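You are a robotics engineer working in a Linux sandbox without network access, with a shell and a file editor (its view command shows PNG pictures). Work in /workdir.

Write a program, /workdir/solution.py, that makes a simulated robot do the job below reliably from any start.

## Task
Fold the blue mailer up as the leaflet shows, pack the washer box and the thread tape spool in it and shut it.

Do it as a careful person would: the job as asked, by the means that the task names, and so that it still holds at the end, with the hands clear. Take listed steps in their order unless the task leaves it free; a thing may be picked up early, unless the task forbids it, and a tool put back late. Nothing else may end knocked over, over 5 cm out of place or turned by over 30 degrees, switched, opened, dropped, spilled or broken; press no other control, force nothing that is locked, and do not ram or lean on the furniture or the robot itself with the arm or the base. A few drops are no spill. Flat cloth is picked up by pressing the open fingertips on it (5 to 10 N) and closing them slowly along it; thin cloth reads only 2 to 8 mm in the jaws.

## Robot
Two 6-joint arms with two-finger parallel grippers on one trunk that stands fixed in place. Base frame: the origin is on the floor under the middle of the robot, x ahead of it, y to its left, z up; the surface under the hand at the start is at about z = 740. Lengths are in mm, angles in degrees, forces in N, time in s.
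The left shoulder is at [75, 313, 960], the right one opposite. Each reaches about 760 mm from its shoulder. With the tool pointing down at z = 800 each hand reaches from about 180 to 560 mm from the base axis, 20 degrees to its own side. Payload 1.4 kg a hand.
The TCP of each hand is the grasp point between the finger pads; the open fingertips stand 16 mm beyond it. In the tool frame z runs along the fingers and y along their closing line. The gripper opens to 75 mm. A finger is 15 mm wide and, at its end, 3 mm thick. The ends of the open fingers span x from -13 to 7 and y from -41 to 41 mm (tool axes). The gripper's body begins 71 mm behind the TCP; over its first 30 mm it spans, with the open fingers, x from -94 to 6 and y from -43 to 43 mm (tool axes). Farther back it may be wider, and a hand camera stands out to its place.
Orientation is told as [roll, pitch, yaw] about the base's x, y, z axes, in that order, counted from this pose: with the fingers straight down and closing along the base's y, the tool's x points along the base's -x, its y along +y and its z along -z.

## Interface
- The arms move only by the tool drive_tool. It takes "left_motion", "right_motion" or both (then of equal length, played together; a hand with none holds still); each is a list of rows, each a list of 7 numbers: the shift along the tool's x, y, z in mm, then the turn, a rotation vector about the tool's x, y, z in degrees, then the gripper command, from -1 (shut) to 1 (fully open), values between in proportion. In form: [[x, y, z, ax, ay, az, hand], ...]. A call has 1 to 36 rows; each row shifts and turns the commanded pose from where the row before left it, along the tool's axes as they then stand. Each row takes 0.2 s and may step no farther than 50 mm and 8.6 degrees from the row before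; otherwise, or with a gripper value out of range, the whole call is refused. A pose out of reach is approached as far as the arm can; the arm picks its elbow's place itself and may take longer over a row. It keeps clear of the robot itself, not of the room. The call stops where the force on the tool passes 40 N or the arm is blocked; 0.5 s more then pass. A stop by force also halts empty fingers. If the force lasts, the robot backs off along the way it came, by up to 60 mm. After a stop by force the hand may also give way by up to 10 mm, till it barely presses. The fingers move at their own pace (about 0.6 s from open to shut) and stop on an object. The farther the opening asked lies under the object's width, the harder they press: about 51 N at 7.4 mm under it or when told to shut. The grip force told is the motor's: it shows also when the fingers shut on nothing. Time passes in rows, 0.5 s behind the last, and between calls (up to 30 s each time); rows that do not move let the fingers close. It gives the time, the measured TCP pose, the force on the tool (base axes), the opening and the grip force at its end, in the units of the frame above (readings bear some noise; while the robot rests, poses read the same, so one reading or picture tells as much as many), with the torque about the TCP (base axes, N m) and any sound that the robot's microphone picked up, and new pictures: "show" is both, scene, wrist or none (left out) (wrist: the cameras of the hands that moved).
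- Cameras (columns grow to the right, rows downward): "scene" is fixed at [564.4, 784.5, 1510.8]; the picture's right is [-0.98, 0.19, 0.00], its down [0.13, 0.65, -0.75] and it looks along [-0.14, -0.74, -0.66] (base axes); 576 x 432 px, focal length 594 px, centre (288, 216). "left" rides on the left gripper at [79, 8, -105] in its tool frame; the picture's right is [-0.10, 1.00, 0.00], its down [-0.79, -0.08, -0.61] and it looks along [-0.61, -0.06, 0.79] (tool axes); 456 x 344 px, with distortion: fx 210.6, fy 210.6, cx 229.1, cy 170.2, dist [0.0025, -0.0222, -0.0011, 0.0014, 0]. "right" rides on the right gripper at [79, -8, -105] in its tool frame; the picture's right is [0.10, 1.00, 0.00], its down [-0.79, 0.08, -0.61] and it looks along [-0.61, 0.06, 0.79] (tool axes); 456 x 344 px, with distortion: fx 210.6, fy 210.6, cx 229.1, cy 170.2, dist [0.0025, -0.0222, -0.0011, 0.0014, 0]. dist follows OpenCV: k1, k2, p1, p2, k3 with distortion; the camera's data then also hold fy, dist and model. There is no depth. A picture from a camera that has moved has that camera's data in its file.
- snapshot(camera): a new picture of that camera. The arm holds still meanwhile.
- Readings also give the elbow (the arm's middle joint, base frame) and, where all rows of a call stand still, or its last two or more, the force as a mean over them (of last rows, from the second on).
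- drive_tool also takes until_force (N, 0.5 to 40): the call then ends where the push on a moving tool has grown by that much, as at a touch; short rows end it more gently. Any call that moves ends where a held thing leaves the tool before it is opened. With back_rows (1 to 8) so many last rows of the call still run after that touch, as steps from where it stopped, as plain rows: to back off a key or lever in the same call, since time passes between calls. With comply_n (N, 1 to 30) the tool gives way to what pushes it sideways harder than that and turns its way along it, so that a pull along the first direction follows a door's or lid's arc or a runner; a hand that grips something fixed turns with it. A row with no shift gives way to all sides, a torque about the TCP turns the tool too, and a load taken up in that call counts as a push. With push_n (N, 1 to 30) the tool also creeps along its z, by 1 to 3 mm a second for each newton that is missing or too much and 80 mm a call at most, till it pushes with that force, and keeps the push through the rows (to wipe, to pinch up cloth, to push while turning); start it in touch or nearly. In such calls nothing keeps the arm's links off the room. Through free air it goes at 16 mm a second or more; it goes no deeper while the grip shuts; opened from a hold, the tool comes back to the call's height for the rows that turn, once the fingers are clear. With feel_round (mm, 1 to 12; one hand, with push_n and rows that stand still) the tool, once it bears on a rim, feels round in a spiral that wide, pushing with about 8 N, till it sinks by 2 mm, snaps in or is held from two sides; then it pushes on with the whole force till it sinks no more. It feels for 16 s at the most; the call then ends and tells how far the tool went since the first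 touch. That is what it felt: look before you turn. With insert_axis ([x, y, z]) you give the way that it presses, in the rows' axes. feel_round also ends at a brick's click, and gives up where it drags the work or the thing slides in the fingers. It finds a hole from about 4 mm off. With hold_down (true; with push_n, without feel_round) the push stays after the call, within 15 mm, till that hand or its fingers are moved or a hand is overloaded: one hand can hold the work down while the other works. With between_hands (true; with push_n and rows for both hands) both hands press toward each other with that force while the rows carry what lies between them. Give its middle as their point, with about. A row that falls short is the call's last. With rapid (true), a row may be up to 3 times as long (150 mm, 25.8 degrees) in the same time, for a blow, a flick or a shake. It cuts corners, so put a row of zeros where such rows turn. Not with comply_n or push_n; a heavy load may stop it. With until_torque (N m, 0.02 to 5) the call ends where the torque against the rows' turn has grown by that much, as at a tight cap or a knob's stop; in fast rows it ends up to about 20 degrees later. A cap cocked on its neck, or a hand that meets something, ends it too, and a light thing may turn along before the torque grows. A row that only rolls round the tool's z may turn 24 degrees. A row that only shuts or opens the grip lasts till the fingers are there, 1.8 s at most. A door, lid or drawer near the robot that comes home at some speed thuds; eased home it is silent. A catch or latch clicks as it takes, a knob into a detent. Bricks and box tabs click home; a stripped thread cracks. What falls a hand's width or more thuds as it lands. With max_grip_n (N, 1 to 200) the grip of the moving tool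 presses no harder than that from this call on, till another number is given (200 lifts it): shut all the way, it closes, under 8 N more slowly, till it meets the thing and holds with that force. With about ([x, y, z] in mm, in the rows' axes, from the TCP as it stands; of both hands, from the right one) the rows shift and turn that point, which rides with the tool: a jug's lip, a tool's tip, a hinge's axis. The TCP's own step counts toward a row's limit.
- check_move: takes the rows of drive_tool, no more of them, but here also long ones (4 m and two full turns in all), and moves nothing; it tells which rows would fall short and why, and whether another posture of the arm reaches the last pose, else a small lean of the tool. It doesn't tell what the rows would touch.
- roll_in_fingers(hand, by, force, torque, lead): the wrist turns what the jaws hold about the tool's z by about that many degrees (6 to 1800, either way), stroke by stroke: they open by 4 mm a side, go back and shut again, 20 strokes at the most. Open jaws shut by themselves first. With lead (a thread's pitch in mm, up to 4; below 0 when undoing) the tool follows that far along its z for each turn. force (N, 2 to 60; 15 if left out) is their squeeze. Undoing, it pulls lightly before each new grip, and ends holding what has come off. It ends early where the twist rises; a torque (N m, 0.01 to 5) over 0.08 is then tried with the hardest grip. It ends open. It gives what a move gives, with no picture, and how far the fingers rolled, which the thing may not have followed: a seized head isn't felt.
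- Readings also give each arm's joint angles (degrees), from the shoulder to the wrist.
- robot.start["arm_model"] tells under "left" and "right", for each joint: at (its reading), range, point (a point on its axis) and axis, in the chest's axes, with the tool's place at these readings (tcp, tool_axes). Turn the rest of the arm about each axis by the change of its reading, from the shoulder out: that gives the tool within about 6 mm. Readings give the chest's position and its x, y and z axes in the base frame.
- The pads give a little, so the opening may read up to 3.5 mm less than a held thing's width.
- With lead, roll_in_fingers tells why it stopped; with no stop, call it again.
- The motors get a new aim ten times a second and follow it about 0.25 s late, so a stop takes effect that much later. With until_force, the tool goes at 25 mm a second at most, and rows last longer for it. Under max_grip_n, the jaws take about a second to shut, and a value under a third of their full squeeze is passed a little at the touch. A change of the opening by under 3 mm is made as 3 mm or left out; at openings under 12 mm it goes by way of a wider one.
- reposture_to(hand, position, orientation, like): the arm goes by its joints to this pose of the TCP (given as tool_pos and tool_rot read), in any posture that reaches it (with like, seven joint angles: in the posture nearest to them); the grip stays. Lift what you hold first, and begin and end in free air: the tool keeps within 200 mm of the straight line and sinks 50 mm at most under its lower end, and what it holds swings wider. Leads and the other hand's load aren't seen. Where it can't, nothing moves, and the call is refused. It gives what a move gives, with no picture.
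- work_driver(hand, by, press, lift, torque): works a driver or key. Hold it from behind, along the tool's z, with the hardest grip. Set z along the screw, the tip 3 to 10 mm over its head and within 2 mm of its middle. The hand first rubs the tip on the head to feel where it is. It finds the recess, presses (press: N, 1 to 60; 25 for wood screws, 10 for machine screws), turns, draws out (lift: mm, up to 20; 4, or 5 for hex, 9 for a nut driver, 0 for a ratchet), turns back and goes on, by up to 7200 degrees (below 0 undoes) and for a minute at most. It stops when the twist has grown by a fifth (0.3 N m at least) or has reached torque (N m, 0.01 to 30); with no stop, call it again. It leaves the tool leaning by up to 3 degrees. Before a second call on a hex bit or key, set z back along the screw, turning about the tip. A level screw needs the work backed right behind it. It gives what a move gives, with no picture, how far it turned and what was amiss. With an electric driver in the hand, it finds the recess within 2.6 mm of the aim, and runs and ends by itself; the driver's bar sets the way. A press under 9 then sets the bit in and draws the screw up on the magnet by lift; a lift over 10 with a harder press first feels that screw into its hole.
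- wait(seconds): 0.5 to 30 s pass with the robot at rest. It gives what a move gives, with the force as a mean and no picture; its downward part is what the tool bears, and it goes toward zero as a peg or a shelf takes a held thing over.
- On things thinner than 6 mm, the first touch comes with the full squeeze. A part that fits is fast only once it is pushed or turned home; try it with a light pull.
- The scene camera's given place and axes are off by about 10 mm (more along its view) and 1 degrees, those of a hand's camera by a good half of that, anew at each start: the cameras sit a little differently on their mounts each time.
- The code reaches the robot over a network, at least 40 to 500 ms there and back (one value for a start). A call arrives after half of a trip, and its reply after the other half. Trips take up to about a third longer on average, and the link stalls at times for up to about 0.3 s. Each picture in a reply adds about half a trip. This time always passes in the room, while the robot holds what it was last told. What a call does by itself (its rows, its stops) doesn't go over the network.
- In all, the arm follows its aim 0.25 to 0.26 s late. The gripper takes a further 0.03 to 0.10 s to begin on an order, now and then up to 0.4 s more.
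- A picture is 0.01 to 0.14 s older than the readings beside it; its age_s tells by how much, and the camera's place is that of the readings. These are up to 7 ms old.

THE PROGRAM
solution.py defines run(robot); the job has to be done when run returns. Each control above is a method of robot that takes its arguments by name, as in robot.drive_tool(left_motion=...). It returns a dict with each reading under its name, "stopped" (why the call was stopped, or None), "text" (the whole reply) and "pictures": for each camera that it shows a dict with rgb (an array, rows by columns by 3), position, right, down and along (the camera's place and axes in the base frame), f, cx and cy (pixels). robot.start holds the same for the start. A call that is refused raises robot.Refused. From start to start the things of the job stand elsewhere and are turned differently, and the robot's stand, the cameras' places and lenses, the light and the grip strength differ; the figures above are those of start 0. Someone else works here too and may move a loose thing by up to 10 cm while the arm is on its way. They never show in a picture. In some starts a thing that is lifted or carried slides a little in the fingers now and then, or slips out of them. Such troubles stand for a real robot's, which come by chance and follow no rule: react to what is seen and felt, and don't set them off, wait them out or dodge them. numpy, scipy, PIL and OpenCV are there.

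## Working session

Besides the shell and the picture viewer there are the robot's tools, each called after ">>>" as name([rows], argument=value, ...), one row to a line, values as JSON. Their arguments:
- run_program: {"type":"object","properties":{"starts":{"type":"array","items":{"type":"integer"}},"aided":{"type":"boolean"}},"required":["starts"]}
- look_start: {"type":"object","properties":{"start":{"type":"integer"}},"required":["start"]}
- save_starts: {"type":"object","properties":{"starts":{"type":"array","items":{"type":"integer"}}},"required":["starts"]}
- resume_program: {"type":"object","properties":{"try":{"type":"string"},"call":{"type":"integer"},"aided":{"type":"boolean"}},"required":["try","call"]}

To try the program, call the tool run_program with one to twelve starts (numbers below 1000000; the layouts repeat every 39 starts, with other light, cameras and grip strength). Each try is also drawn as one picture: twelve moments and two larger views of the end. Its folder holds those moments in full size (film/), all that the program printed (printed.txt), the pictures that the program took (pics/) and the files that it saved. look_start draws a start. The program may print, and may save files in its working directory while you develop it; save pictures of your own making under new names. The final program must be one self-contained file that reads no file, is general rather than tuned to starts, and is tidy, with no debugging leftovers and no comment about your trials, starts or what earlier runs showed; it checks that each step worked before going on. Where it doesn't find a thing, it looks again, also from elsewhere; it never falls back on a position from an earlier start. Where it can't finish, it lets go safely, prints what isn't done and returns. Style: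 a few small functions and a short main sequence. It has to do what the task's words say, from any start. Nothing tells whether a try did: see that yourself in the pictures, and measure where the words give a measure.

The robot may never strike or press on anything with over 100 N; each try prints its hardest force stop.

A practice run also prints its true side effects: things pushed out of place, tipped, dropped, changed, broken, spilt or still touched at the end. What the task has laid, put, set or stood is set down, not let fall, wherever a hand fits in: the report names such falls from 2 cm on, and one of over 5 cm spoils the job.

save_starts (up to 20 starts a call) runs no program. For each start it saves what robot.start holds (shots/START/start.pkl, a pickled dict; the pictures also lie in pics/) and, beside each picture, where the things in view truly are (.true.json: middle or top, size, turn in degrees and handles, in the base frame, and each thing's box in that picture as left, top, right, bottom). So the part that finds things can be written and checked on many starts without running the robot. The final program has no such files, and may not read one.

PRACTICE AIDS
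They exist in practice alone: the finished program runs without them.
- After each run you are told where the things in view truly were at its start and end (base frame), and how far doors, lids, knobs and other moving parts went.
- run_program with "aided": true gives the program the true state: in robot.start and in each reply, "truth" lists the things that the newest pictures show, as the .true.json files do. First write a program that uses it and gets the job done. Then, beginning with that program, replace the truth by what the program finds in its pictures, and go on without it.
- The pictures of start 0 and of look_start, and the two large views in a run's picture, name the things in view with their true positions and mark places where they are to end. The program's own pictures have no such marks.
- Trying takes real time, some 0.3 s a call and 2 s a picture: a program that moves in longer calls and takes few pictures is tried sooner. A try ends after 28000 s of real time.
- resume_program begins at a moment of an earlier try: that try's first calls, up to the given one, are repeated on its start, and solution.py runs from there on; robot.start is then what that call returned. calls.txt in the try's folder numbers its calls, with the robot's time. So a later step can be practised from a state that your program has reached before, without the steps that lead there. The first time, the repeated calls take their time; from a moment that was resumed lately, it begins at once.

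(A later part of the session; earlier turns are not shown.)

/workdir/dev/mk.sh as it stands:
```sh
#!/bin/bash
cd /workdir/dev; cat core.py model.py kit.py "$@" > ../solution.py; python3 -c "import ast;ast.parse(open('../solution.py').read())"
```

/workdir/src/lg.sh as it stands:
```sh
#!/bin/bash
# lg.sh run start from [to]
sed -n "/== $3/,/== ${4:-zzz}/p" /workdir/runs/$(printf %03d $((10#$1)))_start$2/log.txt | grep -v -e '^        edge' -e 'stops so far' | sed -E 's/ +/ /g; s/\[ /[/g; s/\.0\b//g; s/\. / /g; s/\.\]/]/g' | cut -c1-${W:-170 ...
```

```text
truly, at the start (base frame, mm): blue mailer middle [313.0, -136.0, 741.0], turned -72.0 degrees; washer box middle [462.0, 164.0, 749.0], turned -13.0 degrees; blue mailer inside top [317.0, -135.0, 743.0], turned -72.0 degrees; thread tape spool middle [561.0, 83.0, 748.0], turned 40.0 degrees; blue mailer right outer wall middle [350.0, -248.0, 741.0], turned to -0.0 degrees (shut 90.0, open 0.0); blue mailer right back ear middle [425.0, -214.0, 741.0], turned to 0.0 degrees (shut 90.0, open 0.0); blue mailer right wall top middle [360.0, -279.0, 741.0], turned to 0.0 degrees (shut 90.0, open 0.0); blue mailer back wall middle [392.0, -110.0, 741.0], turned to -0.0 degrees (shut 90.0, open 0.0); blue mailer right front ear middle [270.0, -265.0, 741.0], turned to -0.0 degrees (shut 90.0, open 0.0); blue mailer front wall middle [235.0, -162.0, 741.0], turned to 0.0 degrees (shut 90.0, open 0.0); blue mailer right inner wall middle [371.0, -309.0, 741.0], turned to 0.0 degrees (shut 90.0, open 0.0); blue mailer right lid wing middle [501.0, -177.0, 741.0], turned to 0.0 degrees (shut 90.0, open 0.0); blue mailer lid middle [469.0, -84.0, 741.0], turned to -0.0 degrees (shut 90.0, open 0.0); blue mailer left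 outer wall middle [276.0, -25.0, 741.0], turned to -0.0 degrees (shut 90.0, open 0.0); blue mailer left back ear middle [356.0, -8.0, 741.0], turned to 0.0 degrees (shut 90.0, open 0.0); blue mailer left front ear middle [201.0, -59.0, 741.0], turned to -0.0 degrees (shut 90.0, open 0.0)
truly, at the end (base frame, mm): blue mailer right wall top middle [400.0, -75.0, 799.0], turned to 92.8 degrees (shut 90.0, open 0.0); blue mailer left wall top middle [400.0, 95.0, 799.0], turned to 92.4 degrees (shut 90.0, open 0.0); blue mailer right outer wall middle [400.0, -79.0, 771.0], turned to 89.5 degrees (shut 90.0, open 0.0); blue mailer right inner wall middle [400.0, -71.0, 771.0], turned to 86.5 degrees (shut 90.0, open 0.0); blue mailer right lid wing middle [401.0, -66.0, 776.0], turned to 93.7 degrees (shut 90.0, open 0.0); blue mailer left outer wall middle [400.0, 99.0, 771.0], turned to 89.5 degrees (shut 90.0, open 0.0); blue mailer left inner wall middle [400.0, 91.0, 771.0], turned to 86.9 degrees (shut 90.0, open 0.0); blue mailer left lid wing middle [401.0, 86.0, 776.0], turned to 93.6 degrees (shut 90.0, open 0.0); blue mailer lid middle [400.0, 10.0, 797.0], turned to 91.4 degrees (shut 90.0, open 0.0); blue mailer front wall middle [346.0, 10.0, 770.0], turned to 89.3 degrees (shut 90.0, open 0.0); blue mailer back wall middle [453.0, 10.0, 771.0], turned to 91.2 degrees (shut 90.0, open 0.0); leaflet middle [612.0, -363.0, 873.0], turned -151.0 degrees; yellow dish towel middle [727.0, -8.0, 769.0], its own corners [[770.0, -126.0, 746.0], [733.0, -24.0, 741.0], [706.0, 81.0, 741.0], [792.0, 14.0, 741.0]], 16% lying open
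truly, parts that move: blue mailer right outer wall turns from 90 (shut) to 0 (open) degrees: -0 at the start, -0 to 90.4 on the way, 89.5 at the end; blue mailer right back ear turns from 90 (shut) to 0 (open) degrees: 0 at the start, -3.7 to 153.6 on the way, 89.5 at the end; blue mailer right wall top turns from 90 (shut) to 0 (open) degrees: 0 at the start, -0.2 to 99.3 on the way, 92.8 at the end; blue mailer back wall turns from 90 (shut) to 0 (open) degrees: -0 at the start, -0 to 137.6 on the way, 91.2 at the end; blue mailer right front ear turns from 90 (shut) to 0 (open) degrees: -0 at the start, -4.8 to 151.6 on the way, 89.5 at the end; blue mailer front wall turns from 90 (shut) to 0 (open) degrees: 0 at the start, 0 to 138.2 on the way, 89.3 at the end; blue mailer right inner wall turns from 90 (shut) to 0 (open) degrees: 0 at the start, 0 to 101.2 on the way, 86.5 at the end; blue mailer right lid wing turns from 90 (shut) to 0 (open) degrees: 0 at the start, -1.1 to 161.3 on the way, 93.7 at the end
MODE 0
TROUBLE fold_flap the flap doesn't stay bent

start 326: the program ran to its end; ended at 681 s after 254 calls; force stops 0; side effects: none; picture: runs/098_start326/film.png
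truly, at the start (base frame, mm): blue mailer middle [286.0, -195.0, 741.0], turned -156.0 degrees; washer box middle [489.0, 172.0, 749.0], turned 140.0 degrees; blue mailer inside top [287.0, -199.0, 743.0], turned -156.0 degrees; thread tape spool middle [529.0, 52.0, 748.0], turned 54.0 degrees; blue mailer left outer wall middle [393.0, -147.0, 741.0], turned to -0.0 degrees (shut 90.0, open 0.0); blue mailer back wall middle [320.0, -271.0, 741.0], turned to -0.0 degrees (shut 90.0, open 0.0); blue mailer left back ear middle [418.0, -226.0, 741.0], turned to 0.0 degrees (shut 90.0, open 0.0); blue mailer left wall top middle [423.0, -134.0, 741.0], turned to 0.0 degrees (shut 90.0, open 0.0); blue mailer front wall middle [252.0, -119.0, 741.0], turned to 0.0 degrees (shut 90.0, open 0.0); blue mailer left front ear middle [352.0, -76.0, 741.0], turned to -0.0 degrees (shut 90.0, open 0.0); blue mailer left inner wall middle [452.0, -122.0, 741.0], turned to 0.0 degrees (shut 90.0, open 0.0); blue mailer left lid wing middle [442.0, -306.0, 741.0], turned to 0.0 degrees (shut 90.0, open 0.0); blue mailer lid middle [352.0, -345.0, 741.0], turned to -0.0 degrees (shut 90.0, open 0.0); blue mailer right back ear middle [220.0, -314.0, 741.0], turned to 0.0 degrees (shut 90.0, open 0.0); blue mailer right outer wall middle [178.0, -243.0, 741.0], turned to -0.0 degrees (shut 90.0, open 0.0); blue mailer right front ear middle [153.0, -164.0, 741.0], turned to -0.0 degrees (shut 90.0, open 0.0)
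truly, at the end (base frame, mm): blue mailer right wall top middle [391.0, -87.0, 799.0], turned to 92.9 degrees (shut 90.0, open 0.0); blue mailer left wall top middle [402.0, 83.0, 799.0], turned to 92.7 degrees (shut 90.0, open 0.0); blue mailer right outer wall middle [391.0, -91.0, 771.0], turned to 89.5 degrees (shut 90.0, open 0.0); blue mailer left outer wall middle [402.0, 86.0, 771.0], turned to 89.5 degrees (shut 90.0, open 0.0); blue mailer right inner wall middle [391.0, -84.0, 771.0], turned to 86.4 degrees (shut 90.0, open 0.0); blue mailer right lid wing middle [392.0, -78.0, 776.0], turned to 93.7 degrees (shut 90.0, open 0.0); blue mailer left inner wall middle [401.0, 79.0, 771.0], turned to 86.6 degrees (shut 90.0, open 0.0); blue mailer left lid wing middle [402.0, 73.0, 776.0], turned to 93.2 degrees (shut 90.0, open 0.0); blue mailer lid middle [397.0, -2.0, 797.0], turned to 91.4 degrees (shut 90.0, open 0.0); blue mailer front wall middle [342.0, 1.0, 770.0], turned to 89.3 degrees (shut 90.0, open 0.0); blue mailer back wall middle [450.0, -6.0, 771.0], turned to 91.1 degrees (shut 90.0, open 0.0); leaflet middle [681.0, -428.0, 873.0], turned -131.0 degrees; yellow dish towel middle [727.0, -8.0, 769.0], its own corners [[770.0, -126.0, 746.0], [733.0, -24.0, 741.0], [706.0, 81.0, 741.0], [792.0, 14.0, 741.0]], 16% lying open
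truly, parts that move: blue mailer left outer wall turns from 90 (shut) to 0 (open) degrees: -0 at the start, -0 to 90.4 on the way, 89.5 at the end; blue mailer back wall turns from 90 (shut) to 0 (open) degrees: -0 at the start, -0 to 137.3 on the way, 91.1 at the end; blue mailer left back ear turns from 90 (shut) to 0 (open) degrees: 0 at the start, -1.2 to 153.5 on the way, 89.5 at the end; blue mailer left wall top turns from 90 (shut) to 0 (open) degrees: 0 at the start, -0.5 to 94.5 on the way, 92.7 at the end; blue mailer front wall turns from 90 (shut) to 0 (open) degrees: 0 at the start, 0 to 138.1 on the way, 89.3 at the end; blue mailer left front ear turns from 90 (shut) to 0 (open) degrees: -0 at the start, -4.7 to 143.5 on the way, 89.5 at the end; blue mailer left inner wall turns from 90 (shut) to 0 (open) degrees: 0 at the start, 0 to 106.1 on the way, 86.6 at the end; blue mailer left lid wing turns from 90 (shut) to 0 (open) degrees: 0 at the start, -0.9 to 158.6 on the way, 93.2 at the end
MODE 0
TROUBLE pack the washer box wasn't caught

start 327: the program ran to its end; ended at 703 s after 228 calls; force stops 0; side effects: none; picture: runs/098_start327/film.png
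truly, at the start (base frame, mm): blue mailer middle [342.0, -252.0, 741.0], turned -101.0 degrees; washer box middle [477.0, 71.0, 749.0], turned 105.0 degrees; blue mailer inside top [346.0, -253.0, 743.0], turned -101.0 degrees; thread tape spool middle [543.0, 7.0, 748.0], turned 38.0 degrees; blue mailer right outer wall middle [321.0, -368.0, 741.0], turned to -0.0 degrees (shut 90.0, open 0.0); blue mailer right front ear middle [242.0, -344.0, 741.0], turned to -0.0 degrees (shut 90.0, open 0.0); blue mailer front wall middle [261.0, -237.0, 741.0], turned to 0.0 degrees (shut 90.0, open 0.0); blue mailer right wall top middle [315.0, -400.0, 741.0], turned to 0.0 degrees (shut 90.0, open 0.0); blue mailer right back ear middle [402.0, -374.0, 741.0], turned to 0.0 degrees (shut 90.0, open 0.0); blue mailer back wall middle [424.0, -268.0, 741.0], turned to -0.0 degrees (shut 90.0, open 0.0); blue mailer right inner wall middle [309.0, -431.0, 741.0], turned to 0.0 degrees (shut 90.0, open 0.0); blue mailer left front ear middle [282.0, -131.0, 741.0], turned to -0.0 degrees (shut 90.0, open 0.0); blue mailer left outer wall middle [363.0, -137.0, 741.0], turned to -0.0 degrees (shut 90.0, open 0.0); blue mailer left back ear middle [442.0, -160.0, 741.0], turned to 0.0 degrees (shut 90.0, open 0.0); blue mailer right lid wing middle [486.0, -379.0, 741.0], turned to 0.0 degrees (shut 90.0, open 0.0); blue mailer lid middle [504.0, -282.0, 741.0], turned to -0.0 degrees (shut 90.0, open 0.0)
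truly, at the end (base frame, mm): blue mailer right wall top middle [398.0, -88.0, 799.0], turned to 93.0 degrees (shut 90.0, open 0.0); blue mailer left wall top middle [405.0, 83.0, 799.0], turned to 92.5 degrees (shut 90.0, open 0.0); blue mailer right outer wall middle [398.0, -91.0, 771.0], turned to 89.5 degrees (shut 90.0, open 0.0); blue mailer right inner wall middle [398.0, -84.0, 771.0], turned to 86.3 degrees (shut 90.0, open 0.0); blue mailer left outer wall middle [405.0, 86.0, 771.0], turned to 89.5 degrees (shut 90.0, open 0.0); blue mailer right lid wing middle [399.0, -78.0, 776.0], turned to 94.8 degrees (shut 90.0, open 0.0); blue mailer left lid wing middle [405.0, 74.0, 776.0], turned to 91.0 degrees (shut 90.0, open 0.0); blue mailer left inner wall middle [404.0, 79.0, 771.0], turned to 86.8 degrees (shut 90.0, open 0.0); blue mailer lid middle [402.0, -2.0, 797.0], turned to 91.4 degrees (shut 90.0, open 0.0); blue mailer front wall middle [347.0, 0.0, 770.0], turned to 89.3 degrees (shut 90.0, open 0.0); blue mailer back wall middle [455.0, -4.0, 771.0], turned to 91.1 degrees (shut 90.0, open 0.0); leaflet middle [654.0, -454.0, 873.0], turned -148.0 degrees; yellow dish towel middle [762.0, -114.0, 769.0], its own corners [[805.0, -232.0, 746.0], [768.0, -130.0, 741.0], [741.0, -25.0, 741.0], [828.0, -92.0, 741.0]], 16% lying open
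truly, parts that move: blue mailer right outer wall turns from 90 (shut) to 0 (open) degrees: -0 at the start, -1 to 90.4 on the way, 89.5 at the end; blue mailer right front ear turns from 90 (shut) to 0 (open) degrees: -0 at the start, -3.9 to 148.6 on the way, 89.5 at the end; blue mailer front wall turns from 90 (shut) to 0 (open) degrees: 0 at the start, 0 to 137.6 on the way, 89.3 at the end; blue mailer right wall top turns from 90 (shut) to 0 (open) degrees: 0 at the start, -0.2 to 98.8 on the way, 93 at the end; blue mailer right back ear turns from 90 (shut) to 0 (open) degrees: 0 at the start, -3.7 to 153.8 on the way, 89.5 at the end; blue mailer back wall turns from 90 (shut) to 0 (open) degrees: -0 at the start, -0 to 137.6 on the way, 91.1 at the end; blue mailer right inner wall turns from 90 (shut) to 0 (open) degrees: 0 at the start, 0 to 99.5 on the way, 86.3 at the end; blue mailer left front ear turns from 90 (shut) to 0 (open) degrees: -0 at the start, -3.9 to 142.2 on the way, 89.5 at the end
MODE 0
```

```bash
cd /workdir/src; ls; cat mk.sh; wc -l *.py | tail -80
```

```text
cell.py
core.py
dev.py
dry.py
fault.txt
lg.sh
lk.py
lt.sh
mk.sh
model.py
old
rows.py
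steps.py
steps_list.txt
t1.py
t10.py
t11.py
t12.py
t13.py
t14.py
t15.py
t16.py
t17.py
t18.py
t19.py
t2.py
t20.py
t21.py
t22.py
t23.py
t24.py
t25.py
t26.py
t27.py
t28.py
t29.py
t3.py
t30.py
t31.py
t32.py
t33.py
t34.py
t35.py
t36.py
t37.py
t38.py
t39.py
t4.py
t40.py
t41.py
t42.py
t43.py
t44.py
t45.py
t46.py
t47.py
t48.py
t49.py
t5.py
t50.py
t51.py
t52.py
t53.py
t54.py
t55.py
t6.py
t60.py
t61.py
t62.py
t7.py
t8.py
t9.py
tv.py
vision.py
x1.py
x10.py
x11.py
x12.py
x2.py
x3.py
x4.py
x5.py
x6.py
x7.py
x8.py
x9.py
#!/bin/bash
# mk.sh [experiment.py]: builds solution.py (with the dev harness if an experiment is given)
cd /workdir/src
cat core.py model.py vision.py cell.py steps.py ${1:+dev.py} $1 > ../solution.py
python3 -c "exec(open('../solution.py').read())"
   260 core.py
   126 dev.py
    61 dry.py
     7 lk.py
    77 model.py
    31 rows.py
   932 steps.py
    12 t1.py
     7 t10.py
     3 t11.py
     8 t12.py
    25 t13.py
    15 t14.py
    17 t15.py
    11 t16.py
    15 t17.py
     9 t18.py
    17 t19.py
     8 t2.py
    10 t20.py
    16 t21.py
     5 t22.py
    12 t23.py
    24 t24.py
     6 t25.py
     9 t26.py
     9 t27.py
    10 t28.py
     7 t29.py
    47 t3.py
     7 t30.py
    15 t31.py
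    22 t32.py
    10 t33.py
    11 t34.py
     7 t35.py
    43 t36.py
     6 t37.py
    36 t38.py
    11 t39.py
    13 t4.py
    25 t40.py
    16 t41.py
    11 t42.py
     9 t43.py
    19 t44.py
    16 t45.py
    14 t46.py
    16 t47.py
    12 t48.py
     9 t49.py
     9 t5.py
     8 t50.py
    16 t51.py
    16 t52.py
    12 t53.py
    21 t54.py
    15 t55.py
    14 t6.py
    12 t60.py
    10 t61.py
     6 t62.py
    13 t7.py
     8 t8.py
    13 t9.py
    27 tv.py
   357 vision.py
     4 x1.py
    16 x10.py
    12 x11.py
    22 x12.py
    18 x2.py
    19 x3.py
     8 x4.py
    18 x5.py
     7 x6.py
    17 x7.py
    10 x8.py
    20 x9.py
  2984 total
```

```bash
cd /workdir/src; W=170 ./lg.sh 98 252 sideL sideR | head -150
```

```text
== sideL (call 80)
 #82 roll_box:1209 t265 r p[51 -55 53] e[0.7 -0.6 -0.6] o2.5
 ROLL 83 1 inner z 814 true [396, -23, 769] -93 t14 front=88 back=74 Ro=9 Rfe=92 Rbe=91 Lfe=85 Lbe=89?
 #84 raise_side:1223 t268 l p[-188 -5 45] e[-0.7 -3.7 -0.5] o0
 #85 raise_side:1225 t270 r p[44 -55 37] e[-0 -0.3 1.9] o2.5
 #86 raise_side:1226 t272 l p[-101 -1 86] e[1 0.1 1 ] o53.8
 #87 begin_roll:1295 t276 l p[-67 2 56] e[0.4 2.5 3.6] o47.7
 #88 let_go:1107 t281 r p[189 -53 148] e[-0.5 -3.2 -2.1] o74.5
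 #89 hold_upright:1246 t286 r p[62 52 118] e[0.4 2.4 4.5] o2.1
 #90 fold_side:1319 t288 l p[-77 3 35] e[2.7 2.5 4.6] o21.6
 #92 seat_tabs:1901 t294 l p[-69 1 7] e[-1 1.5 3 ] o38.6
 TEXT 93 stopped in row 6 (left hand): the held thing left the tool; the commanded pose is now the measured one
 #94 seat_tabs:1903 t297 l p[-79 1 15] e[-0.7 -2.4 -1.5] o11.3
 #96 work:796 t303 l p[-83 3 91] e[0.5 0.7 -1.1] o60.3 | r p[63 52 118] e[-0.2 -0.4 4.4] o2.1
 #97 press_side:1273 t309 l p[-68 -14 55] e[-5.8 -10.3 -6 ] o0
 #99 press_side:1275 t317 l p[-190 -55 148] e[0.1 -1.3 -2.4] o75
 #100 let_go:1107 t323 r p[189 -49 150] e[-1.1 -1.7 -0.5] o75
 #101 check_side:1303 t325 l p[-132 -40 112] e[-1.8 -0.1 2.2] o75
 LOOK 103 check_side:1304 cpu 2.2 est [400.7 -20.4 -93.7] front=82 back=81 Ri=3 Rfe=95 Rbe=91 Lo=52 Lt=54 Li=63 Lfe=86 Lbe=88
 true [396, -21, 741] -94 t0 front=83 back=90? Rfe=92 Rbe=90? Lo=52 Lt=52 Li=64 Lfe=85 Lbe=89
 #104 check_side:1305 t330 l p[-194 -55 150] e[-1.2 2.7 0.4] o75
TROUBLE fold_side the side has sprung open
 LOOK 106 attempt:1724 cpu 1.2 est [401.1 -20 -93.8] front=83 back=81 Ri=4 Rfe=96 Rbe=92 Lo=52 Lt=55 Li=62 Lfe=86 Lbe=88
 true [396, -21, 741] -94 t0 front=83? back=90? Rfe=92 Rbe=90 Lo=52 Lt=52 Li=64 Lfe=85 Lbe=89
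 #107 take_front_wall:1137 t338 r p[45 -51 34] e[2.6 4.1 -1.7] o2.3
 LOOK 108 take_front_wall:1142 cpu 0.7 est [404.7 -17 -91.9] front=87 back=78 Rt=4 Ri=4 Rfe=95 Rbe=90 Lo=52 Lt=54 Li=62 Lfe=86 Lbe=87
 true [399, -16, 741] -92 t0 front=88 back=78 Rfe=92 Rbe=90 Lo=52? Lt=52 Li=64 Lfe=85 Lbe=89?
 #109 begin_roll:1291 t343 l p[-86 -2 68] e[1.5 -1.5 1.3] o57.3
 #110 begin_roll:1295 t346 l p[-65 1 56] e[3.2 1.8 3.9] o48.7
 #111 let_go:1107 t351 r p[189 -54 147] e[1.1 -0.5 -2.9] o75
 #112 hold_upright:1246 t357 r p[64 52 116] e[2.2 1.8 2.9] o2.1
 #113 fold_side:1319 t358 l p[-64 -1 35] e[14.2 -1.2 4.7] o21.8
 #115 seat_tabs:1257 t365 l p[-67 -2 7] e[0.7 -2.3 3 ] o39.1
 TEXT 116 stopped in row 7 (left hand): the held thing left the tool; the commanded pose is now the measured one
 #117 seat_tabs:1260 t368 l p[-73 -0 16] e[7.1 -2.3 -0.8] o8.6
 #118 work:796 t372 l p[-78 0 10] e[2.4 -4.1 -6.8] o22.5 | r p[64 51 116] e[-2.7 -2.5 2.7] o2.1
 TEXT 119 stopped in row 7 (left hand): the held thing left the tool; the commanded pose is now the measured one
 #120 seat_tabs:1260 t376 l p[-73 4 17] e[5.8 -0.7 -0.4] o8.6
 TEXT 121 heard: click, click
 #121 work:796 t380 l p[-77 2 11] e[1 -4.8 -6.1] o22.1 | r p[65 52 116] e[-3 -4.5 2.6] o2.1
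 #122 work:796 t381 l p[-82 5 91] e[-0.3 0.5 -0.9] o60.1 | r p[65 52 116] e[-1.4 -3.3 2.7] o2.1
 #123 press_side:1273 t388 l p[-70 -14 54] e[-7.2 -9.1 -6.9] o0
 #125 press_side:1275 t396 l p[-189 -50 151] e[-1.1 1.6 1 ] o75
 #126 let_go:1107 t401 r p[191 -51 149] e[-0.4 -0.9 -0.8] o75
 LOOK 128 check_side:1301 cpu 1.5 est [398.5 -28.8 -92 ] front=88 back=88 Rt=4 Ri=4 Rfe=96 Rbe=92 Lo=90 Lt=94 Li=88 Lfe=88 Lbe=89
 true [393, -29, 741] -92 t0 front=88? back=89? Rfe=92 Rbe=90 Lo=90 Lt=81 Li=98 Lfe=90 Lbe=90
== sideR (call 126)
```

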